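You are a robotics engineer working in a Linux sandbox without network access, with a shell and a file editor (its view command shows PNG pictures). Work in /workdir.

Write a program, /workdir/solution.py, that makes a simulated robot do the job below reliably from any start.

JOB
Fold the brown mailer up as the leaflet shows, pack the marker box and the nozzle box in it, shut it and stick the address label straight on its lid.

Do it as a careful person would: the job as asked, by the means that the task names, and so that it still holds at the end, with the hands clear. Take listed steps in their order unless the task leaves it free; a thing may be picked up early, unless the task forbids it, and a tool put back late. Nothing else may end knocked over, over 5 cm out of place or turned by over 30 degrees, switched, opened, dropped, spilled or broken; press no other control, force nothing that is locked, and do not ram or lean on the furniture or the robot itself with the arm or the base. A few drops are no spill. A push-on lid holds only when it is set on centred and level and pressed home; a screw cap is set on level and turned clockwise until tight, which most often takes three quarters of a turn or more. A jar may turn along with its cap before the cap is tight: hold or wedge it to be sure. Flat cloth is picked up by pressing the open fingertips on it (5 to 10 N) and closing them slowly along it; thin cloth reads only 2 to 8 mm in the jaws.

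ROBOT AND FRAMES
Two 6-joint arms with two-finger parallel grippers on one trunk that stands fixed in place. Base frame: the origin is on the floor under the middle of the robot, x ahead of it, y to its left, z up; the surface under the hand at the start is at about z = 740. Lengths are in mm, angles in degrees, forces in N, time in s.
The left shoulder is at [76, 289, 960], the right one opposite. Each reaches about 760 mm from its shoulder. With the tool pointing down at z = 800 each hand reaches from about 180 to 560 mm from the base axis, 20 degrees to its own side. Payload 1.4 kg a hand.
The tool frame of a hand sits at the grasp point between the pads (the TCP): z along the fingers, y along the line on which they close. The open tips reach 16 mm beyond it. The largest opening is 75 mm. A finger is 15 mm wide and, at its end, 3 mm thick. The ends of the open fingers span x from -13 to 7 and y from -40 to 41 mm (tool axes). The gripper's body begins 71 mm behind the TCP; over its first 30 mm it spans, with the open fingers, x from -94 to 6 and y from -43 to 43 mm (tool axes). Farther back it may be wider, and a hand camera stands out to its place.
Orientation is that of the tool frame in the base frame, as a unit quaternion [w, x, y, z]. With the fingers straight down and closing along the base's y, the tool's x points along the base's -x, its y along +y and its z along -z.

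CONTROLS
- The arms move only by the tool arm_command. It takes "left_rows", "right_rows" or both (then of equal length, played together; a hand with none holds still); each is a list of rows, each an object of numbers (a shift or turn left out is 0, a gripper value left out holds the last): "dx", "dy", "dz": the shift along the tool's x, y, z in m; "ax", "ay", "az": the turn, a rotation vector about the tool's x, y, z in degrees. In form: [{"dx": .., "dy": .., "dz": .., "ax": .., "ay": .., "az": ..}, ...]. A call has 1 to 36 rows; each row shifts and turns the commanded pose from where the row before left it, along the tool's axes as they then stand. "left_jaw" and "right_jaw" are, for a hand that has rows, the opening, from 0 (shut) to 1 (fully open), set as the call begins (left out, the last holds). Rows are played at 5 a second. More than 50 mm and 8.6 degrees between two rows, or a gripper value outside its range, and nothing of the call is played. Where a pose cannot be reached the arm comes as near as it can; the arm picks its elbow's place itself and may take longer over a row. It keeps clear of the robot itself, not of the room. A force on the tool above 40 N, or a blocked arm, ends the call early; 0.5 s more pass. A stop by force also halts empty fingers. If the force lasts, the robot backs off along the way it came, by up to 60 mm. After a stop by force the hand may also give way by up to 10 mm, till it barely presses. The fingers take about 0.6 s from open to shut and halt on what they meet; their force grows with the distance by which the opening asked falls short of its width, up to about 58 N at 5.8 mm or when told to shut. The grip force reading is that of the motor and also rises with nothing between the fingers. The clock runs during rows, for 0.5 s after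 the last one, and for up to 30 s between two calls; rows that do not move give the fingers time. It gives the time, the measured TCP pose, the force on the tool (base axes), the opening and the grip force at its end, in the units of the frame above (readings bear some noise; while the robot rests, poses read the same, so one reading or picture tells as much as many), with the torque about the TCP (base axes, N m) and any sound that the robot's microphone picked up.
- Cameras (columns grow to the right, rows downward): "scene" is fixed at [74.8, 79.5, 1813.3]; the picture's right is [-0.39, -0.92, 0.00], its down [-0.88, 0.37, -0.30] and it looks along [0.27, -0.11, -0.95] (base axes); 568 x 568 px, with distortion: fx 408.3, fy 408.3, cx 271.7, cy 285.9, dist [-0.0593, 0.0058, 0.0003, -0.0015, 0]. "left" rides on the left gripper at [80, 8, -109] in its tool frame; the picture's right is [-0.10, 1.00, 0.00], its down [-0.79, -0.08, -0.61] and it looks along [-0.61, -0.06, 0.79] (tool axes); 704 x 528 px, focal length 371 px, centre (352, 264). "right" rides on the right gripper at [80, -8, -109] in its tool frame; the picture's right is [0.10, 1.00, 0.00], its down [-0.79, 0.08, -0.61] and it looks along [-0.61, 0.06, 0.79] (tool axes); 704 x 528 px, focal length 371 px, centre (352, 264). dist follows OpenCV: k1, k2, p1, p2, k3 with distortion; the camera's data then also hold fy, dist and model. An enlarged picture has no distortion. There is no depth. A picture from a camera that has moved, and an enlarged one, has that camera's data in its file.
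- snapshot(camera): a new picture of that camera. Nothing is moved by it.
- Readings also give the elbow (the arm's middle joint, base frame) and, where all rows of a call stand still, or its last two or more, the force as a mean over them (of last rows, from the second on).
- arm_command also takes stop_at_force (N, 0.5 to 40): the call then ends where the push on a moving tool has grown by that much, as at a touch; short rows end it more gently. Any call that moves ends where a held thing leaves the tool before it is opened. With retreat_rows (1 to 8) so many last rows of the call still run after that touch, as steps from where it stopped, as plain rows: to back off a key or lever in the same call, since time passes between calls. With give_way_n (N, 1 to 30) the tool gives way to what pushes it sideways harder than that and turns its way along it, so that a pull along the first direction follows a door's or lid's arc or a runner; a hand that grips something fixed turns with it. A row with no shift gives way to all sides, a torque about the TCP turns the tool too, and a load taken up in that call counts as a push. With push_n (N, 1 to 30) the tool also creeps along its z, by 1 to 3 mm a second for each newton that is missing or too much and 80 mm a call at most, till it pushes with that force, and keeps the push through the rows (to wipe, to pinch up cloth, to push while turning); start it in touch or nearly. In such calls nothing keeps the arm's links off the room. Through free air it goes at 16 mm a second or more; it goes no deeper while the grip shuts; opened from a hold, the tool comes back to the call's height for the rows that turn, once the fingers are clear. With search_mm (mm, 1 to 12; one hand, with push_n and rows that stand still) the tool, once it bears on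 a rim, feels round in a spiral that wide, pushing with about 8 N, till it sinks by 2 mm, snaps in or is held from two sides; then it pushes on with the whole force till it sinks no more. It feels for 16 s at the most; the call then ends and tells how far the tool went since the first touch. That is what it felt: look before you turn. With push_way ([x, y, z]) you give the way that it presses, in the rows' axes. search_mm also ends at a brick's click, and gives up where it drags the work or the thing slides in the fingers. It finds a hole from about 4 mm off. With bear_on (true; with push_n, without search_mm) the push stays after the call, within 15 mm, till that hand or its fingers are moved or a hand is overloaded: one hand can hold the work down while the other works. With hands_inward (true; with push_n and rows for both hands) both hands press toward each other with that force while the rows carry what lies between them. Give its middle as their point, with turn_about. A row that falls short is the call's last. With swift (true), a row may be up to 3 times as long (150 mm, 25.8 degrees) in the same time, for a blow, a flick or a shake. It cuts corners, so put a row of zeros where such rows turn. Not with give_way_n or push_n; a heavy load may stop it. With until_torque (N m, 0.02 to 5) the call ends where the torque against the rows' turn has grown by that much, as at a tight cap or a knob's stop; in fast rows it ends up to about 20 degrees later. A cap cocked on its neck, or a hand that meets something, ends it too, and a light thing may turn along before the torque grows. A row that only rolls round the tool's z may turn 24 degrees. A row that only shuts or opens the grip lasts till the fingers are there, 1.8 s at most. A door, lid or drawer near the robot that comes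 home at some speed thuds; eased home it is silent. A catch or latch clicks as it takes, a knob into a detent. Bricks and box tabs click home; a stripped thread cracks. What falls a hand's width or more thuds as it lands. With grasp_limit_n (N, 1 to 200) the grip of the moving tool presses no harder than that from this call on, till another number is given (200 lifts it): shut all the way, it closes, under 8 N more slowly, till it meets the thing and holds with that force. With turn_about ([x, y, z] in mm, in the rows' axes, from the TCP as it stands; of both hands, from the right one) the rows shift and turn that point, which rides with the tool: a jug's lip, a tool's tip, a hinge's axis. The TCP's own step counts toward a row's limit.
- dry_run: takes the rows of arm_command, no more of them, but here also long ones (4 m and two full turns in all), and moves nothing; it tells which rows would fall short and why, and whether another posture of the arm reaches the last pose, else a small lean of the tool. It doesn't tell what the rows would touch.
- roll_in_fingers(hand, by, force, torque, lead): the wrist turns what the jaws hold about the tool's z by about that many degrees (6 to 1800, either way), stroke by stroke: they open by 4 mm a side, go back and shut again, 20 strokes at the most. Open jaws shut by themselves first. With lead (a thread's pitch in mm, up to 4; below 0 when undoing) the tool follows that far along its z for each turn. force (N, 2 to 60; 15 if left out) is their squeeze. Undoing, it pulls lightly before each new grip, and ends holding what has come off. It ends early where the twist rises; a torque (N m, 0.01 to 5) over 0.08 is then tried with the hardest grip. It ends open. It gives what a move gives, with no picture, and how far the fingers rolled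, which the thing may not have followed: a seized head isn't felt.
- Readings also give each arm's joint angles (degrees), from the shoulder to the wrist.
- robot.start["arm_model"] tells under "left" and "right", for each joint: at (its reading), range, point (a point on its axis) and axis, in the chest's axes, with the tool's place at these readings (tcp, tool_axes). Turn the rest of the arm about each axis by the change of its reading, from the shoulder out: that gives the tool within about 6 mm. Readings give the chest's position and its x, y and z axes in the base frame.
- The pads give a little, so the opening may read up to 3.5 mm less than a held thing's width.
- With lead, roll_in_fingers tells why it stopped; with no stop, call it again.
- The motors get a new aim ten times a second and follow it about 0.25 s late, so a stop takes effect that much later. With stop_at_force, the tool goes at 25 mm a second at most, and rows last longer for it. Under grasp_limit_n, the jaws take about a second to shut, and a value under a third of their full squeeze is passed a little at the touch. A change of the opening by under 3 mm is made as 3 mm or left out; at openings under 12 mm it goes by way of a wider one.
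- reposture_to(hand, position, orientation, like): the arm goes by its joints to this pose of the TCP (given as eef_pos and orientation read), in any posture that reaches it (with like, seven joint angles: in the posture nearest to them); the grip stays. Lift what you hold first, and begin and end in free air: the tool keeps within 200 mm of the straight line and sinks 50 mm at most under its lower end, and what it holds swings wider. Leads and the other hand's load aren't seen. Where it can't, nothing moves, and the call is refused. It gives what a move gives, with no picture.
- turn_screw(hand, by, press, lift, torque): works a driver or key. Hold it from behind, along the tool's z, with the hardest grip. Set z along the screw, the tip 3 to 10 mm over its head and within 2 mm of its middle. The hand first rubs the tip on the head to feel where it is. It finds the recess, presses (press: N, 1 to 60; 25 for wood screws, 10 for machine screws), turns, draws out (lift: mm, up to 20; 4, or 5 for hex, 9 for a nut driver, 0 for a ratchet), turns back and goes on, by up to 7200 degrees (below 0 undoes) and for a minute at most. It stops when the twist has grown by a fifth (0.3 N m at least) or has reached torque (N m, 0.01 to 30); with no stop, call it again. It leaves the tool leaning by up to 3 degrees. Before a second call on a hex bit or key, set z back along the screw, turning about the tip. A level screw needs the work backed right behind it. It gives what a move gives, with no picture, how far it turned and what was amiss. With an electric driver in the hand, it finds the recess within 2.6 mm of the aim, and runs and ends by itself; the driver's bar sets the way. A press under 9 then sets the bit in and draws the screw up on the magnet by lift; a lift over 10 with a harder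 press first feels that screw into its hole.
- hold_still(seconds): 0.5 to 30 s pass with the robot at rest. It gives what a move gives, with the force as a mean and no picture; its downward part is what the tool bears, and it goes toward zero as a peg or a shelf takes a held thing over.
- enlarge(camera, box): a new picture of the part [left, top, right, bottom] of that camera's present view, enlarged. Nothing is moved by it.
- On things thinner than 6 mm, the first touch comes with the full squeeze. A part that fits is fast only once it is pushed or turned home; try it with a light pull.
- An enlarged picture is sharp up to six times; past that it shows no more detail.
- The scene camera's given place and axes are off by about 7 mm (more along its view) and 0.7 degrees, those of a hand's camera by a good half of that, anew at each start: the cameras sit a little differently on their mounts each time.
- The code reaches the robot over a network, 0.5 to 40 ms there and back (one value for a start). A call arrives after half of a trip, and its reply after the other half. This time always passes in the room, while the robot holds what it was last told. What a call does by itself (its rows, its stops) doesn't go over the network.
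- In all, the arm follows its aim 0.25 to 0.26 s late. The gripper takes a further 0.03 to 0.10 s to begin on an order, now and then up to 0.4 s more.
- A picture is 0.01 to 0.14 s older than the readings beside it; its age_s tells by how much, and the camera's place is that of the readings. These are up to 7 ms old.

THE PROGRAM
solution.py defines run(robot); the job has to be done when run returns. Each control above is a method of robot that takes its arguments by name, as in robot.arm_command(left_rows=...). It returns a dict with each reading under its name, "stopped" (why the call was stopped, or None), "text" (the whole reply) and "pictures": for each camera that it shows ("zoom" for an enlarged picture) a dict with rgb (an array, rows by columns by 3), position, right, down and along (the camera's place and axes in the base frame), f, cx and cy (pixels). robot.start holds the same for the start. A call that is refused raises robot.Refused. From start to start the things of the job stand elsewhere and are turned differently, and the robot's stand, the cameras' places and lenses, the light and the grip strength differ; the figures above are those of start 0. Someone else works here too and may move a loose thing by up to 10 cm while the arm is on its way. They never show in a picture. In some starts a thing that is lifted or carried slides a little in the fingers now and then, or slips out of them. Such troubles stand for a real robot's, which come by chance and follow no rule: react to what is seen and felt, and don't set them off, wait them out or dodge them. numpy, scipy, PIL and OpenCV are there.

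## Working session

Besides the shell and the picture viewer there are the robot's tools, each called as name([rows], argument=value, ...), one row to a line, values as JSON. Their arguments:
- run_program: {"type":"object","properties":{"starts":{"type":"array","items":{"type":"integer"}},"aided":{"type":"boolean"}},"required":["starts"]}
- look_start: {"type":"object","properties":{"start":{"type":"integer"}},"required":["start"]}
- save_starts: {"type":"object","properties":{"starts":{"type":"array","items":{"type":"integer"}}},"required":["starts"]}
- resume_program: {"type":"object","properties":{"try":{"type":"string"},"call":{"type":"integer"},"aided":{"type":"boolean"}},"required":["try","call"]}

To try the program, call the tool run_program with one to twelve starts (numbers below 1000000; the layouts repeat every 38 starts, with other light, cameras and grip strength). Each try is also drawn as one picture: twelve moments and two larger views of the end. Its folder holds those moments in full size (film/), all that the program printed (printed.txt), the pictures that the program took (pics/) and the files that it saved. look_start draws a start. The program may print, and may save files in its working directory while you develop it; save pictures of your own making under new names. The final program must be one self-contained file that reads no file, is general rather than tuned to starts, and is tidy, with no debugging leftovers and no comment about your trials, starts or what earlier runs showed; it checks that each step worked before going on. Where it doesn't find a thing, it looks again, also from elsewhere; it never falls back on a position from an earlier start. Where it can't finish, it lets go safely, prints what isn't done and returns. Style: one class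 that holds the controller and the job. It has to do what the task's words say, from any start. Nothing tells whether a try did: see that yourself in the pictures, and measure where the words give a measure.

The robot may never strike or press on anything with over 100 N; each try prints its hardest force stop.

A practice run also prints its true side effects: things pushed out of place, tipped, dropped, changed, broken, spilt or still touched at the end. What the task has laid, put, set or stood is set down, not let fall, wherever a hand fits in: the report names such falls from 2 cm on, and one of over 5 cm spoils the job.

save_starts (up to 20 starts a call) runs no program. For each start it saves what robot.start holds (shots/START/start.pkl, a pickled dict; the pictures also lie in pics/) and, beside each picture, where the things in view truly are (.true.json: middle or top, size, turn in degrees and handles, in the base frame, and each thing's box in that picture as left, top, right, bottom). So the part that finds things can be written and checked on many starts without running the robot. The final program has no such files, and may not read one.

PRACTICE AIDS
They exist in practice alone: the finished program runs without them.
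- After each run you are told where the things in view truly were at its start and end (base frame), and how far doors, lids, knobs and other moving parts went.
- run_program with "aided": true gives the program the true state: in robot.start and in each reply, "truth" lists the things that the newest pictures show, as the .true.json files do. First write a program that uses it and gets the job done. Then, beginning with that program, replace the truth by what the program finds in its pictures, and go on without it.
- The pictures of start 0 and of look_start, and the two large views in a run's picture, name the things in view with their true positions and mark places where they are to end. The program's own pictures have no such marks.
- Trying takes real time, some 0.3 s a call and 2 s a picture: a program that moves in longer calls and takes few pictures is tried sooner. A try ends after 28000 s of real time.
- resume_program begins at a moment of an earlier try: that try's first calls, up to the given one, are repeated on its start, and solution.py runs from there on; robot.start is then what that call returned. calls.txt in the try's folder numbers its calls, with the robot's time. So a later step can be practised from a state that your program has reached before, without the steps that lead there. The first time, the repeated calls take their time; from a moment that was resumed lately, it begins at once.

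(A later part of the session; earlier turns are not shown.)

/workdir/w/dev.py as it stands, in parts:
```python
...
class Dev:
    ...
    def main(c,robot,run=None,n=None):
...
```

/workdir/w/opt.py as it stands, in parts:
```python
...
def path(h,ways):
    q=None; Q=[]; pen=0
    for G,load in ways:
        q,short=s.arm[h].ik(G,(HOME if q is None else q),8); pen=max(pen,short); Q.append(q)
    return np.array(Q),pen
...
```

View /tmp/m.png

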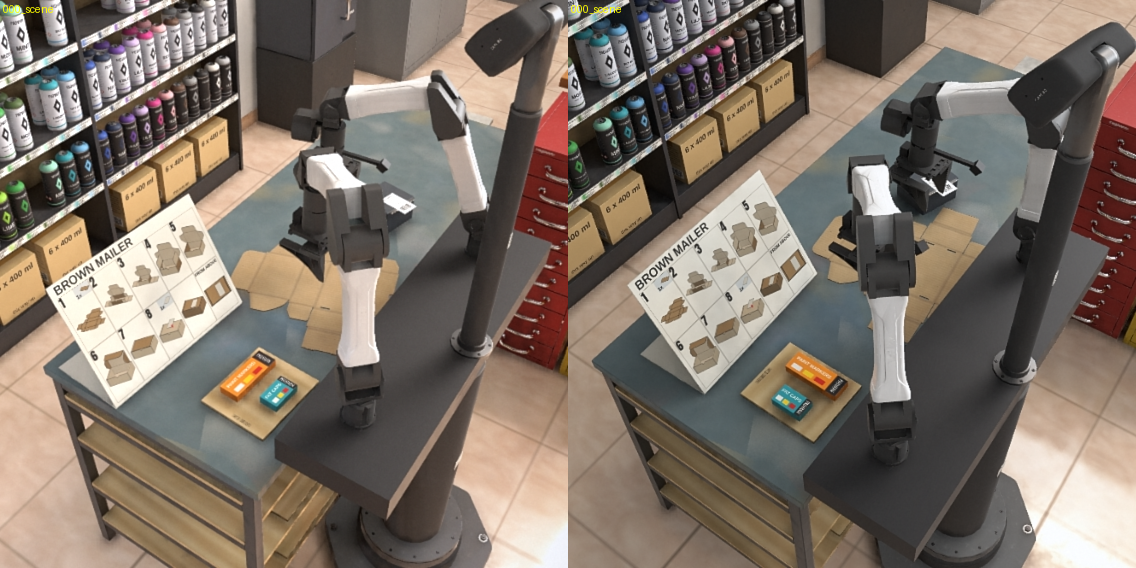

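```bash
cd /workdir; cat > solution.py <<'EOF'
import os; os.environ['OPENBLAS_NUM_THREADS']='1'
import sys; sys.path.insert(0,'/workdir/w')
from job import *
from dev import *
cv2.setNumThreads(1)
class J(Dev,Job): verbose=True; limit=3900; until=None; tries=2; spy=()
def run(robot):
    J.main(robot)
EOF
rm -rf /tmp/wsnap; cp -r w /tmp/wsnap; (OPENBLAS_NUM_THREADS=1 nohup nice -n 19 timeout 3000 python t/plan.py $(seq 0 37) > /tmp/plan_all.txt 2>&1 &)
```

```text
(no output)
```

run_program(starts=[38,39,40,44,57,62,73,42,63,48], aided=true)

```text
start 38: the program ran to its end; ended at 1430 s after 825 calls; force stops 0; side effects: none; picture: runs/076_start38/film.png
truly, at the start (base frame, mm): brown mailer middle [382.0, -150.0, 741.0], turned -122.0 degrees; marker box middle [382.0, 368.0, 758.0], turned -46.0 degrees; brown mailer inside top [386.0, -152.0, 743.0], turned -122.0 degrees; nozzle box middle [440.0, 308.0, 758.0], turned -46.0 degrees; address label middle [463.0, -479.0, 815.0], turned -68.0 degrees; brown mailer front wall middle [307.0, -103.0, 741.0], turned to 0.0 degrees (shut 90.0, open 0.0); brown mailer right front ear middle [247.0, -202.0, 741.0], turned to -0.0 degrees (shut 90.0, open 0.0); brown mailer right outer wall middle [316.0, -257.0, 741.0], turned to -0.0 degrees (shut 90.0, open 0.0); brown mailer left front ear middle [368.0, -6.0, 741.0], turned to -0.0 degrees (shut 90.0, open 0.0); brown mailer right wall top middle [298.0, -288.0, 741.0], turned to 0.0 degrees (shut 90.0, open 0.0); brown mailer back wall middle [458.0, -196.0, 741.0], turned to -0.0 degrees (shut 90.0, open 0.0); brown mailer left outer wall middle [448.0, -42.0, 741.0], turned to -0.0 degrees (shut 90.0, open 0.0); brown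 mailer right inner wall middle [279.0, -318.0, 741.0], turned to 0.0 degrees (shut 90.0, open 0.0); brown mailer right back ear middle [397.0, -294.0, 741.0], turned to 0.0 degrees (shut 90.0, open 0.0); brown mailer left wall top middle [467.0, -12.0, 741.0], turned to 0.0 degrees (shut 90.0, open 0.0); brown mailer left back ear middle [517.0, -98.0, 741.0], turned to 0.0 degrees (shut 90.0, open 0.0)
truly, at the end (base frame, mm): brown mailer middle [414.0, -85.0, 741.0], turned -81.0 degrees; address label middle [419.0, -110.0, 806.0], turned -77.0 degrees; web order board middle [404.0, 331.0, 744.0], turned -46.0 degrees; label feeder middle [500.0, -463.0, 777.0], turned -68.0 degrees; brown mailer right front ear middle [397.0, -179.0, 773.0], turned to 89.5 degrees (shut 90.0, open 0.0); brown mailer right wall top middle [428.0, -174.0, 807.0], turned to 89.0 degrees (shut 90.0, open 0.0); brown mailer right outer wall middle [429.0, -177.0, 774.0], turned to 89.6 degrees (shut 90.0, open 0.0); brown mailer right inner wall middle [428.0, -170.0, 775.0], turned to 90.4 degrees (shut 90.0, open 0.0); brown mailer right lid wing middle [428.0, -166.0, 780.0], turned to 90.6 degrees (shut 90.0, open 0.0); brown mailer front wall middle [358.0, -94.0, 774.0], turned to 89.3 degrees (shut 90.0, open 0.0); brown mailer tuck flap middle [361.0, -94.0, 773.0], turned to 88.3 degrees (shut 90.0, open 0.0); brown mailer lid middle [414.0, -85.0, 804.0], turned to 91.3 degrees (shut 90.0, open 0.0); brown mailer back wall middle [469.0, -76.0, 774.0], turned to 91.1 degrees (shut 90.0, open 0.0); brown mailer left wall top middle [399.0, 4.0, 807.0], turned to 85.5 degrees (shut 90.0, open 0.0); web order leaflet middle [695.0, 270.0, 873.0], turned -90.0 degrees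; brown mailer left outer wall middle [399.0, 7.0, 774.0], turned to 89.6 degrees (shut 90.0, open 0.0)
truly, parts that move: brown mailer front wall turns from 90 (shut) to 0 (open) degrees: 0 at the start, 0 to 138.2 on the way, 89.3 at the end; brown mailer right front ear turns from 90 (shut) to 0 (open) degrees: -0 at the start, -6.6 to 150.2 on the way, 89.5 at the end; brown mailer right outer wall turns from 90 (shut) to 0 (open) degrees: -0 at the start, -4.3 to 90 on the way, 89.6 at the end; brown mailer left front ear turns from 90 (shut) to 0 (open) degrees: -0 at the start, -6.6 to 149.4 on the way, 89.5 at the end; brown mailer right wall top turns from 90 (shut) to 0 (open) degrees: 0 at the start, -0.8 to 98.3 on the way, 89 at the end; brown mailer back wall turns from 90 (shut) to 0 (open) degrees: -0 at the start, -0.4 to 91.2 on the way, 91.1 at the end; brown mailer left outer wall turns from 90 (shut) to 0 (open) degrees: -0 at the start, -1.6 to 90.3 on the way, 89.6 at the end; brown mailer right inner wall turns from 90 (shut) to 0 (open) degrees: 0 at the start, 0 to 98.9 on the way, 90.4 at the end

start 39: the program ran to its end; ended at 855 s after 529 calls; force stops 0; side effects: none; picture: runs/076_start39/film.png
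truly, at the start (base frame, mm): brown mailer middle [477.0, 57.0, 741.0], turned -64.0 degrees; marker box middle [522.0, 435.0, 758.0], turned 27.0 degrees; brown mailer inside top [480.0, 59.0, 743.0], turned -64.0 degrees; nozzle box middle [597.0, 473.0, 758.0], turned 27.0 degrees; address label middle [647.0, -278.0, 815.0], turned -83.0 degrees; brown mailer front wall middle [397.0, 19.0, 741.0], turned to 0.0 degrees (shut 90.0, open 0.0); brown mailer right front ear middle [448.0, -84.0, 741.0], turned to -0.0 degrees (shut 90.0, open 0.0); brown mailer left front ear middle [348.0, 123.0, 741.0], turned to -0.0 degrees (shut 90.0, open 0.0); brown mailer right outer wall middle [531.0, -56.0, 741.0], turned to -0.0 degrees (shut 90.0, open 0.0); brown mailer left outer wall middle [422.0, 171.0, 741.0], turned to -0.0 degrees (shut 90.0, open 0.0); brown mailer right wall top middle [547.0, -88.0, 741.0], turned to 0.0 degrees (shut 90.0, open 0.0); brown mailer left wall top middle [407.0, 203.0, 741.0], turned to 0.0 degrees (shut 90.0, open 0.0); web order board middle [564.0, 445.0, 744.0], turned 27.0 degrees; brown mailer right inner wall middle [562.0, -120.0, 741.0], turned to 0.0 degrees (shut 90.0, open 0.0); brown mailer left inner wall middle [391.0, 235.0, 741.0], turned to 0.0 degrees (shut 90.0, open 0.0); brown mailer back wall middle [557.0, 96.0, 741.0], turned to -0.0 degrees (shut 90.0, open 0.0)
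truly, at the end (base frame, mm): brown mailer middle [432.0, 105.0, 741.0], turned -81.0 degrees; marker box middle [432.0, 107.0, 753.0], turned 6.0 degrees; brown mailer inside top [436.0, 105.0, 743.0], turned -81.0 degrees; nozzle box middle [431.0, 108.0, 773.0], turned 8.0 degrees; address label middle [647.0, -278.0, 815.0], turned -83.0 degrees; brown mailer left lid wing middle [474.0, 218.0, 862.0], turned to 0.6 degrees (shut 90.0, open 0.0); brown mailer left wall top middle [419.0, 194.0, 807.0], turned to 89.9 degrees (shut 90.0, open 0.0); brown mailer left front ear middle [387.0, 189.0, 773.0], turned to 89.5 degrees (shut 90.0, open 0.0); brown mailer left outer wall middle [418.0, 197.0, 774.0], turned to 89.6 degrees (shut 90.0, open 0.0); brown mailer left inner wall middle [419.0, 190.0, 775.0], turned to 89.5 degrees (shut 90.0, open 0.0); web order board middle [564.0, 445.0, 744.0], turned 27.0 degrees; brown mailer tuck flap middle [492.0, 114.0, 945.0], turned to -0.1 degrees (shut 90.0, open 0.0); brown mailer front wall middle [376.0, 96.0, 774.0], turned to 88.9 degrees (shut 90.0, open 0.0); brown mailer lid middle [490.0, 114.0, 861.0], turned to -0.6 degrees (shut 90.0, open 0.0); brown mailer back wall middle [489.0, 113.0, 774.0], turned to 89.3 degrees (shut 90.0, open 0.0); brown mailer right wall top middle [446.0, 16.0, 807.0], turned to 87.4 degrees (shut 90.0, open 0.0)
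truly, parts that move: brown mailer front wall turns from 90 (shut) to 0 (open) degrees: 0 at the start, 0 to 137 on the way, 88.9 at the end; brown mailer right front ear turns from 90 (shut) to 0 (open) degrees: -0 at the start, -4.4 to 150.3 on the way, 89.5 at the end; brown mailer left front ear turns from 90 (shut) to 0 (open) degrees: -0 at the start, -4.4 to 150.2 on the way, 89.5 at the end; brown mailer right outer wall turns from 90 (shut) to 0 (open) degrees: -0 at the start, -2.1 to 90.4 on the way, 89.6 at the end; brown mailer left outer wall turns from 90 (shut) to 0 (open) degrees: -0 at the start, -0.5 to 90.4 on the way, 89.6 at the end; brown mailer right wall top turns from 90 (shut) to 0 (open) degrees: 0 at the start, -0.7 to 87.9 on the way, 87.4 at the end; brown mailer left wall top turns from 90 (shut) to 0 (open) degrees: 0 at the start, -0.8 to 99.5 on the way, 89.9 at the end; brown mailer right inner wall turns from 90 (shut) to 0 (open) degrees: 0 at the start, 0 to 112.2 on the way, 92 at the end

start 40: the program ran to its end; ended at 977 s after 617 calls; force stops 0; side effects: none; picture: runs/076_start40/film.png
truly, at the start (base frame, mm): brown mailer middle [400.0, -154.0, 741.0], turned -84.0 degrees; marker box middle [456.0, 243.0, 758.0], turned -148.0 degrees; brown mailer inside top [404.0, -153.0, 743.0], turned -84.0 degrees; nozzle box middle [385.0, 198.0, 758.0], turned -148.0 degrees; address label middle [468.0, -418.0, 815.0], turned -126.0 degrees; brown mailer right front ear middle [325.0, -277.0, 741.0], turned to -0.0 degrees (shut 90.0, open 0.0); brown mailer front wall middle [311.0, -163.0, 741.0], turned to 0.0 degrees (shut 90.0, open 0.0); brown mailer right outer wall middle [413.0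, -279.0, 741.0], turned to -0.0 degrees (shut 90.0, open 0.0); brown mailer right wall top middle [417.0, -315.0, 741.0], turned to 0.0 degrees (shut 90.0, open 0.0); brown mailer right inner wall middle [421.0, -350.0, 741.0], turned to 0.0 degrees (shut 90.0, open 0.0); brown mailer right back ear middle [499.0, -259.0, 741.0], turned to 0.0 degrees (shut 90.0, open 0.0); brown mailer left front ear middle [300.0, -49.0, 741.0], turned to -0.0 degrees (shut 90.0, open 0.0); brown mailer back wall middle [488.0, -144.0, 741.0], turned to -0.0 degrees (shut 90.0, open 0.0); brown mailer left outer wall middle [386.0, -28.0, 741.0], turned to -0.0 degrees (shut 90.0, open 0.0); web order board middle [415.0, 229.0, 744.0], turned -148.0 degrees; label feeder middle [501.0, -442.0, 777.0], turned -126.0 degrees
truly, at the end (base frame, mm): brown mailer middle [408.0, -28.0, 741.0], turned -86.0 degrees; marker box middle [404.0, -26.0, 753.0], turned -176.0 degrees; brown mailer inside top [412.0, -28.0, 743.0], turned -86.0 degrees; nozzle box middle [397.0, 203.0, 758.0], turned -141.0 degrees; address label middle [468.0, -418.0, 815.0], turned -126.0 degrees; label feeder middle [501.0, -442.0, 777.0], turned -126.0 degrees; web order board middle [438.0, 234.0, 744.0], turned -138.0 degrees; brown mailer right lid wing middle [473.0, -130.0, 862.0], turned to 0.8 degrees (shut 90.0, open 0.0); brown mailer right wall top middle [414.0, -118.0, 807.0], turned to 89.7 degrees (shut 90.0, open 0.0); brown mailer right outer wall middle [414.0, -121.0, 774.0], turned to 89.6 degrees (shut 90.0, open 0.0); brown mailer right inner wall middle [414.0, -114.0, 775.0], turned to 89.6 degrees (shut 90.0, open 0.0); brown mailer left lid wing middle [460.0, 82.0, 862.0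], turned to -1.5 degrees (shut 90.0, open 0.0); brown mailer left wall top middle [402.0, 62.0, 806.0], turned to 91.3 degrees (shut 90.0, open 0.0); brown mailer left outer wall middle [402.0, 66.0, 774.0], turned to 89.6 degrees (shut 90.0, open 0.0); brown mailer tuck flap middle [468.0, -24.0, 945.0], turned to 0.1 degrees (shut 90.0, open 0.0); brown mailer front wall middle [351.0, -31.0, 774.0], turned to 89.3 degrees (shut 90.0, open 0.0)
truly, parts that move: brown mailer right front ear turns from 90 (shut) to 0 (open) degrees: -0 at the start, -3.8 to 149 on the way, 89.5 at the end; brown mailer front wall turns from 90 (shut) to 0 (open) degrees: 0 at the start, 0 to 136.6 on the way, 89.3 at the end; brown mailer right outer wall turns from 90 (shut) to 0 (open) degrees: -0 at the start, -3 to 90.3 on the way, 89.6 at the end; brown mailer right wall top turns from 90 (shut) to 0 (open) degrees: 0 at the start, -0.7 to 99.4 on the way, 89.7 at the end; brown mailer right inner wall turns from 90 (shut) to 0 (open) degrees: 0 at the start, 0 to 100.7 on the way, 89.6 at the end; brown mailer right back ear turns from 90 (shut) to 0 (open) degrees: 0 at the start, 0 to 142.8 on the way, 89.5 at the end; brown mailer left front ear turns from 90 (shut) to 0 (open) degrees: -0 at the start, -3.8 to 150.1 on the way, 89.5 at the end; brown mailer back wall turns from 90 (shut) to 0 (open) degrees: -0 at the start, -0.6 to 89.4 on the way, 89.4 at the end

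start 44: the program ran to its end; ended at 788 s after 446 calls; force stops 1, the hardest at 40 N; side effects: parcel back is still touched; parcel front is still touched; picture: runs/076_start44/film.png
truly, at the start (base frame, mm): brown mailer middle [455.0, -174.0, 741.0], turned -108.0 degrees; marker box middle [460.0, 273.0, 758.0], turned -139.0 degrees; brown mailer inside top [459.0, -176.0, 743.0], turned -108.0 degrees; nozzle box middle [397.0, 218.0, 758.0], turned -139.0 degrees; address label middle [506.0, -484.0, 815.0], turned -69.0 degrees; brown mailer left front ear middle [408.0, -38.0, 741.0], turned to -0.0 degrees (shut 90.0, open 0.0); web order board middle [422.0, 253.0, 744.0], turned -139.0 degrees; brown mailer right front ear middle [336.0, -256.0, 741.0], turned to -0.0 degrees (shut 90.0, open 0.0); brown mailer front wall middle [371.0, -146.0, 741.0], turned to 0.0 degrees (shut 90.0, open 0.0); brown mailer left inner wall middle [517.0, 13.0, 741.0], turned to 0.0 degrees (shut 90.0, open 0.0); brown mailer left wall top middle [506.0, -21.0, 741.0], turned to 0.0 degrees (shut 90.0, open 0.0); brown mailer left outer wall middle [495.0, -55.0, 741.0], turned to -0.0 degrees (shut 90.0, open 0.0); brown mailer right outer wall middle [416.0, -294.0, 741.0], turned to -0.0 degrees (shut 90.0, open 0.0); brown mailer right wall top middle [404.0, -328.0, 741.0], turned to 0.0 degrees (shut 90.0, open 0.0); brown mailer right inner wall middle [393.0, -361.0, 741.0], turned to 0.0 degrees (shut 90.0, open 0.0); brown mailer right back ear middle [502.0, -311.0, 741.0], turned to 0.0 degrees (shut 90.0, open 0.0)
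truly, at the end (base frame, mm): brown mailer middle [105.0, 415.0, 920.0], turned -7.0 degrees; marker box middle [460.0, 273.0, 758.0], turned -139.0 degrees; nozzle box middle [397.0, 218.0, 758.0], turned -139.0 degrees; address label middle [506.0, -484.0, 815.0], turned -69.0 degrees; brown mailer front wall middle [102.0, 440.0, 984.0], turned to 82.3 degrees (shut 90.0, open 0.0); brown mailer right front ear middle [196.0, 435.0, 967.0], turned to 85.8 degrees (shut 90.0, open 0.0); brown mailer left front ear middle [15.0, 455.0, 952.0], turned to 88.4 degrees (shut 90.0, open 0.0); brown mailer back wall middle [115.0, 448.0, 844.0], turned to 46.2 degrees (shut 90.0, open 0.0); brown mailer left outer wall middle [-5.0, 453.0, 913.0], turned to 50.5 degrees (shut 90.0, open 0.0); brown mailer left back ear middle [22.0, 472.0, 857.0], turned to 79.9 degrees (shut 90.0, open 0.0); brown mailer right outer wall middle [230.0, 402.0, 930.0], turned to 1.2 degrees (shut 90.0, open 0.0); brown mailer lid middle [128.0, 516.0, 791.0], turned to -1.9 degrees (shut 90.0, open 0.0); brown mailer right wall top middle [265.0, 399.0, 934.0], turned to 0.4 degrees (shut 90.0, open 0.0); brown mailer right lid wing middle [233.0, 504.0, 800.0], turned to 1.0 degrees (shut 90.0, open 0.0); brown mailer right inner wall middle [300.0, 396.0, 937.0], turned to 0.6 degrees (shut 90.0, open 0.0); label feeder middle [543.0, -469.0, 777.0], turned -69.0 degrees
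truly, parts that move: brown mailer left front ear turns from 90 (shut) to 0 (open) degrees: -0 at the start, -9.5 to 149.7 on the way, 88.4 at the end; brown mailer right front ear turns from 90 (shut) to 0 (open) degrees: -0 at the start, -9.5 to 150.2 on the way, 85.8 at the end; brown mailer front wall turns from 90 (shut) to 0 (open) degrees: 0 at the start, 0 to 139.6 on the way, 82.3 at the end; brown mailer left inner wall turns from 90 (shut) to 0 (open) degrees: 0 at the start, 0 to 103.2 on the way, 56.8 at the end; brown mailer left wall top turns from 90 (shut) to 0 (open) degrees: 0 at the start, -0.6 to 90 on the way, 45.5 at the end; brown mailer left outer wall turns from 90 (shut) to 0 (open) degrees: -0 at the start, -0.1 to 90.4 on the way, 50.5 at the end; brown mailer right outer wall turns from 90 (shut) to 0 (open) degrees: -0 at the start, -2.7 to 5.5 on the way, 1.2 at the end; brown mailer right wall top turns from 90 (shut) to 0 (open) degrees: 0 at the start, -0.7 to 0.7 on the way, 0.4 at the end

start 57: the program ran to its end; ended at 1211 s after 729 calls; force stops 0; side effects: none; picture: runs/076_start57/film.png
truly, at the start (base frame, mm): brown mailer middle [425.0, -7.0, 741.0], turned -122.0 degrees; marker box middle [412.0, 367.0, 758.0], turned 103.0 degrees; brown mailer inside top [428.0, -9.0, 743.0], turned -122.0 degrees; nozzle box middle [392.0, 449.0, 758.0], turned 103.0 degrees; address label middle [483.0, -347.0, 815.0], turned -116.0 degrees; brown mailer left front ear middle [411.0, 137.0, 741.0], turned to -0.0 degrees (shut 90.0, open 0.0); brown mailer front wall middle [349.0, 40.0, 741.0], turned to 0.0 degrees (shut 90.0, open 0.0); web order board middle [412.0, 410.0, 744.0], turned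 103.0 degrees; label feeder middle [519.0, -365.0, 777.0], turned -116.0 degrees; brown mailer left outer wall middle [491.0, 100.0, 741.0], turned to -0.0 degrees (shut 90.0, open 0.0); brown mailer left wall top middle [510.0, 130.0, 741.0], turned to 0.0 degrees (shut 90.0, open 0.0); brown mailer left inner wall middle [529.0, 160.0, 741.0], turned to 0.0 degrees (shut 90.0, open 0.0); brown mailer right inner wall middle [320.0, -174.0, 741.0], turned to 0.0 degrees (shut 90.0, open 0.0); brown mailer right wall top middle [339.0, -144.0, 741.0], turned to 0.0 degrees (shut 90.0, open 0.0); brown mailer right front ear middle [290.0, -58.0, 741.0], turned to -0.0 degrees (shut 90.0, open 0.0); brown mailer left back ear middle [560.0, 44.0, 741.0], turned to 0.0 degrees (shut 90.0, open 0.0)
truly, at the end (base frame, mm): brown mailer middle [365.0, 62.0, 741.0], turned -89.0 degrees; address label middle [369.0, 41.0, 806.0], turned -89.0 degrees; web order board middle [412.0, 410.0, 744.0], turned 103.0 degrees; label feeder middle [519.0, -365.0, 777.0], turned -116.0 degrees; brown mailer left wall top middle [363.0, 152.0, 806.0], turned to 90.8 degrees (shut 90.0, open 0.0); brown mailer left outer wall middle [363.0, 156.0, 774.0], turned to 89.6 degrees (shut 90.0, open 0.0); brown mailer left inner wall middle [363.0, 149.0, 774.0], turned to 88.6 degrees (shut 90.0, open 0.0); brown mailer left lid wing middle [365.0, 145.0, 780.0], turned to 89.1 degrees (shut 90.0, open 0.0); brown mailer lid middle [365.0, 62.0, 804.0], turned to 91.3 degrees (shut 90.0, open 0.0); brown mailer front wall middle [308.0, 62.0, 774.0], turned to 89.3 degrees (shut 90.0, open 0.0); brown mailer tuck flap middle [311.0, 62.0, 773.0], turned to 88.3 degrees (shut 90.0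, open 0.0); brown mailer right wall top middle [366.0, -28.0, 807.0], turned to 88.9 degrees (shut 90.0, open 0.0); brown mailer right outer wall middle [366.0, -31.0, 774.0], turned to 89.6 degrees (shut 90.0, open 0.0); brown mailer back wall middle [420.0, 63.0, 774.0], turned to 91.1 degrees (shut 90.0, open 0.0); brown mailer right inner wall middle [366.0, -24.0, 775.0], turned to 90.5 degrees (shut 90.0, open 0.0); brown mailer right lid wing middle [367.0, -20.0, 780.0], turned to 89.1 degrees (shut 90.0, open 0.0)
truly, parts that move: brown mailer left front ear turns from 90 (shut) to 0 (open) degrees: -0 at the start, -5.5 to 149.5 on the way, 89.5 at the end; brown mailer front wall turns from 90 (shut) to 0 (open) degrees: 0 at the start, 0 to 137.6 on the way, 89.3 at the end; brown mailer left outer wall turns from 90 (shut) to 0 (open) degrees: -0 at the start, -2.6 to 90.3 on the way, 89.6 at the end; brown mailer left wall top turns from 90 (shut) to 0 (open) degrees: 0 at the start, -0.6 to 91.6 on the way, 90.8 at the end; brown mailer left inner wall turns from 90 (shut) to 0 (open) degrees: 0 at the start, 0 to 111.2 on the way, 88.6 at the end; brown mailer right inner wall turns from 90 (shut) to 0 (open) degrees: 0 at the start, 0 to 107.9 on the way, 90.5 at the end; brown mailer right wall top turns from 90 (shut) to 0 (open) degrees: 0 at the start, -0.8 to 98.5 on the way, 88.9 at the end; brown mailer right front ear turns from 90 (shut) to 0 (open) degrees: -0 at the start, -5.5 to 149 on the way, 89.5 at the end

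start 62: the program ran to its end; ended at 897 s after 535 calls; force stops 0; side effects: none; picture: runs/076_start62/film.png
truly, at the start (base frame, mm): brown mailer middle [447.0, -25.0, 741.0], turned -54.0 degrees; marker box middle [443.0, 370.0, 758.0], turned 26.0 degrees; brown mailer inside top [450.0, -23.0, 743.0], turned -54.0 degrees; nozzle box middle [518.0, 406.0, 758.0], turned 26.0 degrees; address label middle [567.0, -350.0, 815.0], turned -124.0 degrees; brown mailer left inner wall middle [332.0, 135.0, 741.0], turned to 0.0 degrees (shut 90.0, open 0.0); brown mailer left wall top middle [352.0, 106.0, 741.0], turned to -0.0 degrees (shut 90.0, open 0.0); brown mailer left outer wall middle [373.0, 77.0, 741.0], turned to -0.0 degrees (shut 90.0, open 0.0); brown mailer left back ear middle [451.0, 119.0, 741.0], turned to 0.0 degrees (shut 90.0, open 0.0); brown mailer front wall middle [375.0, -77.0, 741.0], turned to 0.0 degrees (shut 90.0, open 0.0); brown mailer left front ear middle [308.0, 17.0, 741.0], turned to -0.0 degrees (shut 90.0, open 0.0); brown mailer left lid wing middle [528.0, 164.0, 741.0], turned to 0.0 degrees (shut 90.0, open 0.0); brown mailer right front ear middle [442.0, -170.0, 741.0], turned to -0.0 degrees (shut 90.0, open 0.0); brown mailer back wall middle [519.0, 27.0, 741.0], turned to -0.0 degrees (shut 90.0, open 0.0); web order board middle [485.0, 379.0, 744.0], turned 26.0 degrees; brown mailer right outer wall middle [520.0, -127.0, 741.0], turned to -0.0 degrees (shut 90.0, open 0.0)
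truly, at the end (base frame, mm): brown mailer middle [365.0, -22.0, 741.0], turned -86.0 degrees; marker box middle [361.0, -19.0, 753.0], turned 3.0 degrees; brown mailer inside top [368.0, -22.0, 743.0], turned -86.0 degrees; nozzle box middle [518.0, 406.0, 758.0], turned 26.0 degrees; address label middle [567.0, -350.0, 815.0], turned -124.0 degrees; web order board middle [485.0, 379.0, 744.0], turned 26.0 degrees; brown mailer left lid wing middle [416.0, 88.0, 862.0], turned to -0.5 degrees (shut 90.0, open 0.0); brown mailer right lid wing middle [431.0, -124.0, 862.0], turned to 0.2 degrees (shut 90.0, open 0.0); brown mailer right wall top middle [371.0, -112.0, 807.0], turned to 89.3 degrees (shut 90.0, open 0.0); brown mailer left wall top middle [358.0, 68.0, 806.0], turned to 90.5 degrees (shut 90.0, open 0.0); brown mailer right front ear middle [339.0, -115.0, 773.0], turned to 89.5 degrees (shut 90.0, open 0.0); brown mailer right outer wall middle [371.0, -116.0, 774.0], turned to 89.6 degrees (shut 90.0, open 0.0); brown mailer left outer wall middle [358.0, 71.0, 774.0], turned to 89.6 degrees (shut 90.0, open 0.0); brown mailer left front ear middle [326.0, 65.0, 773.0], turned to 89.5 degrees (shut 90.0, open 0.0); brown mailer right inner wall middle [371.0, -109.0, 775.0], turned to 90.1 degrees (shut 90.0, open 0.0); brown mailer left inner wall middle [358.0, 64.0, 774.0], turned to 88.8 degrees (shut 90.0, open 0.0)
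truly, parts that move: brown mailer left inner wall turns from 90 (shut) to 0 (open) degrees: 0 at the start, 0 to 112.4 on the way, 88.8 at the end; brown mailer left wall top turns from 90 (shut) to 0 (open) degrees: -0 at the start, -0.5 to 91.5 on the way, 90.5 at the end; brown mailer left outer wall turns from 90 (shut) to 0 (open) degrees: -0 at the start, -0.1 to 90.3 on the way, 89.6 at the end; brown mailer left back ear turns from 90 (shut) to 0 (open) degrees: 0 at the start, 0 to 139.4 on the way, 89.5 at the end; brown mailer front wall turns from 90 (shut) to 0 (open) degrees: 0 at the start, 0 to 137.9 on the way, 88.9 at the end; brown mailer left front ear turns from 90 (shut) to 0 (open) degrees: -0 at the start, -6.1 to 149.6 on the way, 89.5 at the end; brown mailer left lid wing turns from 90 (shut) to 0 (open) degrees: 0 at the start, -0.6 to 1.3 on the way, -0.5 at the end; brown mailer right front ear turns from 90 (shut) to 0 (open) degrees: -0 at the start, -6.1 to 149.3 on the way, 89.5 at the end

start 73: the program ran to its end; ended at 1257 s after 761 calls; force stops 0; side effects: none; picture: runs/076_start73/film.png
truly, at the start (base frame, mm): brown mailer middle [408.0, -31.0, 741.0], turned -90.0 degrees; marker box middle [412.0, 330.0, 758.0], turned 32.0 degrees; brown mailer inside top [412.0, -31.0, 743.0], turned -90.0 degrees; nozzle box middle [483.0, 375.0, 758.0], turned 32.0 degrees; address label middle [463.0, -379.0, 815.0], turned -95.0 degrees; brown mailer right front ear middle [321.0, -147.0, 741.0], turned to -0.0 degrees (shut 90.0, open 0.0); brown mailer front wall middle [319.0, -32.0, 741.0], turned to 0.0 degrees (shut 90.0, open 0.0); brown mailer right outer wall middle [408.0, -157.0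, 741.0], turned to -0.0 degrees (shut 90.0, open 0.0); brown mailer right wall top middle [409.0, -193.0, 741.0], turned to 0.0 degrees (shut 90.0, open 0.0); brown mailer left front ear middle [320.0, 83.0, 741.0], turned to -0.0 degrees (shut 90.0, open 0.0); brown mailer right inner wall middle [409.0, -228.0, 741.0], turned to 0.0 degrees (shut 90.0, open 0.0); brown mailer left inner wall middle [407.0, 166.0, 741.0], turned to 0.0 degrees (shut 90.0, open 0.0); brown mailer left wall top middle [407.0, 131.0, 741.0], turned to 0.0 degrees (shut 90.0, open 0.0); brown mailer left outer wall middle [407.0, 95.0, 741.0], turned to -0.0 degrees (shut 90.0, open 0.0); brown mailer right back ear middle [496.0, -146.0, 741.0], turned to 0.0 degrees (shut 90.0, open 0.0); brown mailer back wall middle [497.0, -31.0, 741.0], turned to -0.0 degrees (shut 90.0, open 0.0)
truly, at the end (base frame, mm): brown mailer middle [366.0, 55.0, 741.0], turned -93.0 degrees; address label middle [367.0, 30.0, 806.0], turned -94.0 degrees; web order board middle [452.0, 344.0, 744.0], turned 32.0 degrees; label feeder middle [504.0, -382.0, 777.0], turned -95.0 degrees; brown mailer left wall top middle [370.0, 145.0, 807.0], turned to 83.4 degrees (shut 90.0, open 0.0); brown mailer left front ear middle [339.0, 146.0, 773.0], turned to 89.5 degrees (shut 90.0, open 0.0); brown mailer left outer wall middle [370.0, 148.0, 774.0], turned to 89.6 degrees (shut 90.0, open 0.0); brown mailer left inner wall middle [370.0, 141.0, 775.0], turned to 95.9 degrees (shut 90.0, open 0.0); brown mailer left lid wing middle [371.0, 137.0, 780.0], turned to 89.1 degrees (shut 90.0, open 0.0); brown mailer lid middle [367.0, 55.0, 804.0], turned to 91.3 degrees (shut 90.0, open 0.0); brown mailer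 front wall middle [309.0, 57.0, 774.0], turned to 89.3 degrees (shut 90.0, open 0.0); brown mailer tuck flap middle [312.0, 57.0, 773.0], turned to 88.3 degrees (shut 90.0, open 0.0); brown mailer right wall top middle [362.0, -36.0, 807.0], turned to 88.7 degrees (shut 90.0, open 0.0); brown mailer back wall middle [422.0, 52.0, 774.0], turned to 91.1 degrees (shut 90.0, open 0.0); brown mailer right outer wall middle [362.0, -39.0, 774.0], turned to 89.6 degrees (shut 90.0, open 0.0); brown mailer right front ear middle [330.0, -34.0, 773.0], turned to 89.5 degrees (shut 90.0, open 0.0)
truly, parts that move: brown mailer right front ear turns from 90 (shut) to 0 (open) degrees: -0 at the start, -8.3 to 149.9 on the way, 89.5 at the end; brown mailer front wall turns from 90 (shut) to 0 (open) degrees: 0 at the start, 0 to 139 on the way, 89.3 at the end; brown mailer right outer wall turns from 90 (shut) to 0 (open) degrees: -0 at the start, -2.6 to 90.3 on the way, 89.6 at the end; brown mailer right wall top turns from 90 (shut) to 0 (open) degrees: 0 at the start, -0.6 to 98.1 on the way, 88.7 at the end; brown mailer left front ear turns from 90 (shut) to 0 (open) degrees: -0 at the start, -8.3 to 150.2 on the way, 89.5 at the end; brown mailer right inner wall turns from 90 (shut) to 0 (open) degrees: 0 at the start, 0 to 109.5 on the way, 90.7 at the end; brown mailer left inner wall turns from 90 (shut) to 0 (open) degrees: 0 at the start, 0 to 115.6 on the way, 95.9 at the end; brown mailer left wall top turns from 90 (shut) to 0 (open) degrees: 0 at the start, -0.6 to 84.2 on the way, 83.4 at the end

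start 42: the program ran to its end; ended at 1225 s after 719 calls; force stops 0; side effects: none; picture: runs/076_start42/film.png
truly, at the start (base frame, mm): brown mailer middle [272.0, 5.0, 741.0], turned -93.0 degrees; marker box middle [361.0, 427.0, 758.0], turned -87.0 degrees; brown mailer inside top [276.0, 5.0, 743.0], turned -93.0 degrees; nozzle box middle [365.0, 343.0, 758.0], turned -87.0 degrees; brown mailer right outer wall middle [264.0, -121.0, 741.0], turned to -0.0 degrees (shut 90.0, open 0.0); brown mailer right wall top middle [262.0, -156.0, 741.0], turned to 0.0 degrees (shut 90.0, open 0.0); brown mailer right back ear middle [353.0, -115.0, 741.0], turned to 0.0 degrees (shut 90.0, open 0.0); brown mailer front wall middle [183.0, 11.0, 741.0], turned to -0.0 degrees (shut 90.0, open 0.0); brown mailer left inner wall middle [284.0, 202.0, 741.0], turned to 0.0 degrees (shut 90.0, open 0.0); brown mailer back wall middle [361.0, 0.0, 741.0], turned to -0.0 degrees (shut 90.0, open 0.0); web order board middle [353.0, 384.0, 744.0], turned -87.0 degrees; brown mailer left wall top middle [282.0, 167.0, 741.0], turned to 0.0 degrees (shut 90.0, open 0.0); brown mailer right inner wall middle [260.0, -192.0, 741.0], turned to 0.0 degrees (shut 90.0, open 0.0); brown mailer left back ear middle [366.0, 115.0, 741.0], turned to 0.0 degrees (shut 90.0, open 0.0); brown mailer left outer wall middle [280.0, 131.0, 741.0], turned to -0.0 degrees (shut 90.0, open 0.0); brown mailer right lid wing middle [442.0, -111.0, 741.0], turned to 0.0 degrees (shut 90.0, open 0.0)
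truly, at the end (base frame, mm): brown mailer middle [402.0, -78.0, 741.0], turned -84.0 degrees; address label middle [407.0, -103.0, 806.0], turned -84.0 degrees; label feeder middle [393.0, -392.0, 777.0], turned -59.0 degrees; web order board middle [353.0, 384.0, 744.0], turned -87.0 degrees; brown mailer right wall top middle [412.0, -168.0, 807.0], turned to 89.7 degrees (shut 90.0, open 0.0); brown mailer right outer wall middle [412.0, -171.0, 774.0], turned to 89.6 degrees (shut 90.0, open 0.0); brown mailer right inner wall middle [411.0, -164.0, 775.0], turned to 89.7 degrees (shut 90.0, open 0.0); brown mailer right lid wing middle [412.0, -160.0, 780.0], turned to 89.6 degrees (shut 90.0, open 0.0); web order leaflet middle [615.0, 342.0, 873.0], turned -81.0 degrees; brown mailer front wall middle [345.0, -84.0, 774.0], turned to 89.3 degrees (shut 90.0, open 0.0); brown mailer tuck flap middle [348.0, -84.0, 773.0], turned to 88.3 degrees (shut 90.0, open 0.0); brown mailer lid middle [402.0, -78.0, 804.0], turned to 91.3 degrees (shut 90.0, open 0.0); brown mailer back wall middle [458.0, -73.0, 774.0], turned to 91.1 degrees (shut 90.0, open 0.0); brown mailer left wall top middle [393.0, 11.0, 807.0], turned to 88.0 degrees (shut 90.0, open 0.0); brown mailer left outer wall middle [392.0, 15.0, 774.0], turned to 89.6 degrees (shut 90.0, open 0.0); brown mailer left lid wing middle [395.0, 2.0, 780.0], turned to 93.0 degrees (shut 90.0, open 0.0)
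truly, parts that move: brown mailer right outer wall turns from 90 (shut) to 0 (open) degrees: -0 at the start, -1.2 to 90.2 on the way, 89.6 at the end; brown mailer right wall top turns from 90 (shut) to 0 (open) degrees: 0 at the start, 0 to 98.3 on the way, 89.7 at the end; brown mailer right back ear turns from 90 (shut) to 0 (open) degrees: 0 at the start, 0 to 140.4 on the way, 89.5 at the end; brown mailer front wall turns from 90 (shut) to 0 (open) degrees: -0 at the start, -0 to 136.9 on the way, 89.3 at the end; brown mailer left inner wall turns from 90 (shut) to 0 (open) degrees: 0 at the start, 0 to 116.8 on the way, 91.4 at the end; brown mailer back wall turns from 90 (shut) to 0 (open) degrees: -0 at the start, -0.6 to 91.2 on the way, 91.1 at the end; brown mailer left wall top turns from 90 (shut) to 0 (open) degrees: 0 at the start, -0.8 to 89.8 on the way, 88 at the end; brown mailer right inner wall turns from 90 (shut) to 0 (open) degrees: 0 at the start, -0.2 to 104.6 on the way, 89.7 at the end

start 63: the program ran to its end; ended at 929 s after 562 calls; force stops 0; side effects: parcel markers on the floor; parcel markers was dropped, not set down; marker box was let fall 93 cm into its place; picture: runs/076_start63/film.png
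truly, at the start (base frame, mm): brown mailer middle [470.0, 5.0, 741.0], turned -96.0 degrees; marker box middle [653.0, 351.0, 758.0], turned -166.0 degrees; brown mailer inside top [474.0, 5.0, 743.0], turned -96.0 degrees; nozzle box middle [571.0, 330.0, 758.0], turned -166.0 degrees; address label middle [632.0, -367.0, 815.0], turned -123.0 degrees; brown mailer right front ear middle [370.0, -100.0, 741.0], turned to -0.0 degrees (shut 90.0, open 0.0); brown mailer front wall middle [381.0, 14.0, 741.0], turned to -0.0 degrees (shut 90.0, open 0.0); brown mailer right outer wall middle [456.0, -120.0, 741.0], turned to -0.0 degrees (shut 90.0, open 0.0); brown mailer right wall top middle [453.0, -156.0, 741.0], turned to 0.0 degrees (shut 90.0, open 0.0); brown mailer right inner wall middle [449.0, -191.0, 741.0], turned to 0.0 degrees (shut 90.0, open 0.0); brown mailer right back ear middle [545.0, -119.0, 741.0], turned to 0.0 degrees (shut 90.0, open 0.0); brown mailer left front ear middle [394.0, 128.0, 741.0], turned to -0.0 degrees (shut 90.0, open 0.0); brown mailer back wall middle [558.0, -4.0, 741.0], turned to -0.0 degrees (shut 90.0, open 0.0); brown mailer left outer wall middle [483.0, 130.0, 741.0], turned to -0.0 degrees (shut 90.0, open 0.0); brown mailer right lid wing middle [634.0, -119.0, 741.0], turned to 0.0 degrees (shut 90.0, open 0.0); brown mailer left wall top middle [486.0, 166.0, 741.0], turned to 0.0 degrees (shut 90.0, open 0.0)
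truly, at the end (base frame, mm): brown mailer middle [426.0, 19.0, 741.0], turned -86.0 degrees; marker box middle [248.0, 453.0, 10.0], turned -171.0 degrees; brown mailer inside top [430.0, 19.0, 743.0], turned -86.0 degrees; nozzle box middle [571.0, 330.0, 758.0], turned -166.0 degrees; address label middle [632.0, -367.0, 815.0], turned -123.0 degrees; brown mailer left lid wing middle [476.0, 129.0, 862.0], turned to 1.0 degrees (shut 90.0, open 0.0); brown mailer right lid wing middle [491.0, -83.0, 862.0], turned to 0.6 degrees (shut 90.0, open 0.0); brown mailer left wall top middle [420.0, 109.0, 807.0], turned to 87.3 degrees (shut 90.0, open 0.0); brown mailer right wall top middle [433.0, -71.0, 807.0], turned to 89.7 degrees (shut 90.0, open 0.0); brown mailer left outer wall middle [420.0, 112.0, 774.0], turned to 89.6 degrees (shut 90.0, open 0.0); brown mailer right outer wall middle [433.0, -74.0, 774.0], turned to 89.6 degrees (shut 90.0, open 0.0); brown mailer left inner wall middle [420.0, 105.0, 775.0], turned to 92.1 degrees (shut 90.0, open 0.0); brown mailer right inner wall middle [432.0, -67.0, 775.0], turned to 89.7 degrees (shut 90.0, open 0.0); web order board middle [610.0, 350.0, 744.0], turned -166.0 degrees; label feeder middle [666.0, -389.0, 777.0], turned -123.0 degrees; brown mailer front wall middle [369.0, 15.0, 774.0], turned to 89.2 degrees (shut 90.0, open 0.0)
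truly, parts that move: brown mailer right front ear turns from 90 (shut) to 0 (open) degrees: -0 at the start, -4.9 to 149.4 on the way, 89.5 at the end; brown mailer front wall turns from 90 (shut) to 0 (open) degrees: -0 at the start, -0 to 137.3 on the way, 89.2 at the end; brown mailer right outer wall turns from 90 (shut) to 0 (open) degrees: -0 at the start, -0.3 to 89.6 on the way, 89.6 at the end; brown mailer right wall top turns from 90 (shut) to 0 (open) degrees: 0 at the start, -0.6 to 98.2 on the way, 89.7 at the end; brown mailer right inner wall turns from 90 (shut) to 0 (open) degrees: 0 at the start, 0 to 99.7 on the way, 89.7 at the end; brown mailer right back ear turns from 90 (shut) to 0 (open) degrees: 0 at the start, 0 to 138.8 on the way, 89.5 at the end; brown mailer left front ear turns from 90 (shut) to 0 (open) degrees: -0 at the start, -4.9 to 149.4 on the way, 89.5 at the end; brown mailer back wall turns from 90 (shut) to 0 (open) degrees: -0 at the start, -0.3 to 89.3 on the way, 89.3 at the end

start 48: the program ran to its end; ended at 1243 s after 729 calls; force stops 0; side effects: none; picture: runs/076_start48/film.png
truly, at the start (base frame, mm): brown mailer middle [368.0, -25.0, 741.0], turned -88.0 degrees; marker box middle [394.0, 466.0, 758.0], turned -68.0 degrees; brown mailer inside top [372.0, -25.0, 743.0], turned -88.0 degrees; nozzle box middle [425.0, 388.0, 758.0], turned -68.0 degrees; address label middle [484.0, -400.0, 815.0], turned -70.0 degrees; brown mailer right front ear middle [284.0, -142.0, 741.0], turned to -0.0 degrees (shut 90.0, open 0.0); brown mailer right outer wall middle [372.0, -151.0, 741.0], turned to -0.0 degrees (shut 90.0, open 0.0); brown mailer front wall middle [280.0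, -27.0, 741.0], turned to 0.0 degrees (shut 90.0, open 0.0); brown mailer right wall top middle [373.0, -186.0, 741.0], turned to 0.0 degrees (shut 90.0, open 0.0); brown mailer right inner wall middle [374.0, -222.0, 741.0], turned to 0.0 degrees (shut 90.0, open 0.0); brown mailer right back ear middle [459.0, -137.0, 741.0], turned to 0.0 degrees (shut 90.0, open 0.0); brown mailer left inner wall middle [362.0, 172.0, 741.0], turned to 0.0 degrees (shut 90.0, open 0.0); brown mailer left front ear middle [277.0, 88.0, 741.0], turned to -0.0 degrees (shut 90.0, open 0.0); brown mailer left wall top middle [363.0, 137.0, 741.0], turned to 0.0 degrees (shut 90.0, open 0.0); brown mailer back wall middle [457.0, -22.0, 741.0], turned to -0.0 degrees (shut 90.0, open 0.0); brown mailer left outer wall middle [365.0, 101.0, 741.0], turned to -0.0 degrees (shut 90.0, open 0.0)
truly, at the end (base frame, mm): brown mailer middle [367.0, -125.0, 741.0], turned -93.0 degrees; address label middle [484.0, -400.0, 815.0], turned -70.0 degrees; web order board middle [400.0, 423.0, 744.0], turned -68.0 degrees; brown mailer right wall top middle [362.0, -215.0, 807.0], turned to 89.5 degrees (shut 90.0, open 0.0); brown mailer right front ear middle [330.0, -213.0, 773.0], turned to 89.5 degrees (shut 90.0, open 0.0); brown mailer right outer wall middle [362.0, -218.0, 774.0], turned to 89.6 degrees (shut 90.0, open 0.0); brown mailer right inner wall middle [362.0, -211.0, 775.0], turned to 89.9 degrees (shut 90.0, open 0.0); brown mailer right lid wing middle [364.0, -206.0, 780.0], turned to 91.8 degrees (shut 90.0, open 0.0); label feeder middle [522.0, -386.0, 777.0], turned -70.0 degrees; brown mailer lid middle [368.0, -125.0, 804.0], turned to 91.2 degrees (shut 90.0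, open 0.0); brown mailer front wall middle [310.0, -122.0, 774.0], turned to 89.2 degrees (shut 90.0, open 0.0); brown mailer tuck flap middle [313.0, -122.0, 773.0], turned to 88.4 degrees (shut 90.0, open 0.0); brown mailer back wall middle [423.0, -128.0, 774.0], turned to 91.2 degrees (shut 90.0, open 0.0); brown mailer left wall top middle [373.0, -35.0, 806.0], turned to 91.3 degrees (shut 90.0, open 0.0); brown mailer left lid wing middle [373.0, -43.0, 780.0], turned to 89.1 degrees (shut 90.0, open 0.0); brown mailer left inner wall middle [372.0, -39.0, 774.0], turned to 88.0 degrees (shut 90.0, open 0.0)
truly, parts that move: brown mailer right front ear turns from 90 (shut) to 0 (open) degrees: -0 at the start, -6.3 to 150.1 on the way, 89.5 at the end; brown mailer right outer wall turns from 90 (shut) to 0 (open) degrees: -0 at the start, -0.2 to 90.1 on the way, 89.6 at the end; brown mailer front wall turns from 90 (shut) to 0 (open) degrees: 0 at the start, 0 to 138 on the way, 89.2 at the end; brown mailer right wall top turns from 90 (shut) to 0 (open) degrees: 0 at the start, -0.7 to 98.5 on the way, 89.5 at the end; brown mailer right inner wall turns from 90 (shut) to 0 (open) degrees: 0 at the start, 0 to 109.4 on the way, 89.9 at the end; brown mailer right back ear turns from 90 (shut) to 0 (open) degrees: 0 at the start, 0 to 142 on the way, 89.5 at the end; brown mailer left inner wall turns from 90 (shut) to 0 (open) degrees: 0 at the start, 0 to 111.4 on the way, 88 at the end; brown mailer left front ear turns from 90 (shut) to 0 (open) degrees: -0 at the start, -6.3 to 149.3 on the way, 89.5 at the end
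```

```bash
cd /workdir; for k in 38 39 40 44 57 62 73 42 63 48; do echo "$k: $(grep -E '^==' runs/076_start$k/log.txt | tail -2 | tr '\n' ' ') $(grep -E '^  label' runs/076_start$k/log.txt) troubles $(grep -c PRINT runs/076_start$k/log.txt)"; done
```

```text
38: == 807 press the label down t=1382 real=2435 cpu=105 == 825 DONE t=1429 real=2524 cpu=107    label [25.5  1.  65. ] 4.0 troubles 1
39: == 503 pack the nozzle box t=821 real=1372 cpu=41 == 529 fold the right wing t=855 real=1431 cpu=43   troubles 0
40: == 593 pack the nozzle box t=946 real=1585 cpu=63 == 617 GAVE UP t=977 real=1634 cpu=65   troubles 3
44: == 433 lock the first side wall t=767 real=1230 cpu=51 == 446 GAVE UP t=788 real=1269 cpu=54   troubles 2
57: == 708 press the label down t=1165 real=1940 cpu=75 == 729 DONE t=1211 real=1998 cpu=78    label [21.1  3.6 65. ] 0.0 troubles 0
62: == 509 pack the marker box t=860 real=1462 cpu=56 == 535 pack the nozzle box t=896 real=1515 cpu=58   troubles 0
73: == 740 press the label down t=1213 real=2122 cpu=67 == 761 DONE t=1257 real=2177 cpu=69    label [24.9  2.3 65. ] -1.0 troubles 0
42: == 698 press the label down t=1175 real=1984 cpu=80 == 719 DONE t=1224 real=2044 cpu=83    label [25.4  2.4 65. ] -0.0 troubles 0
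63: == 487 pack the marker box t=799 real=1442 cpu=39 == 521 pack the marker box t=854 real=1531 cpu=45   troubles 2
48: == 699 shut the lid t=1174 real=2138 cpu=103 == 729 stick the label on t=1242 real=2262 cpu=126   troubles 1
```

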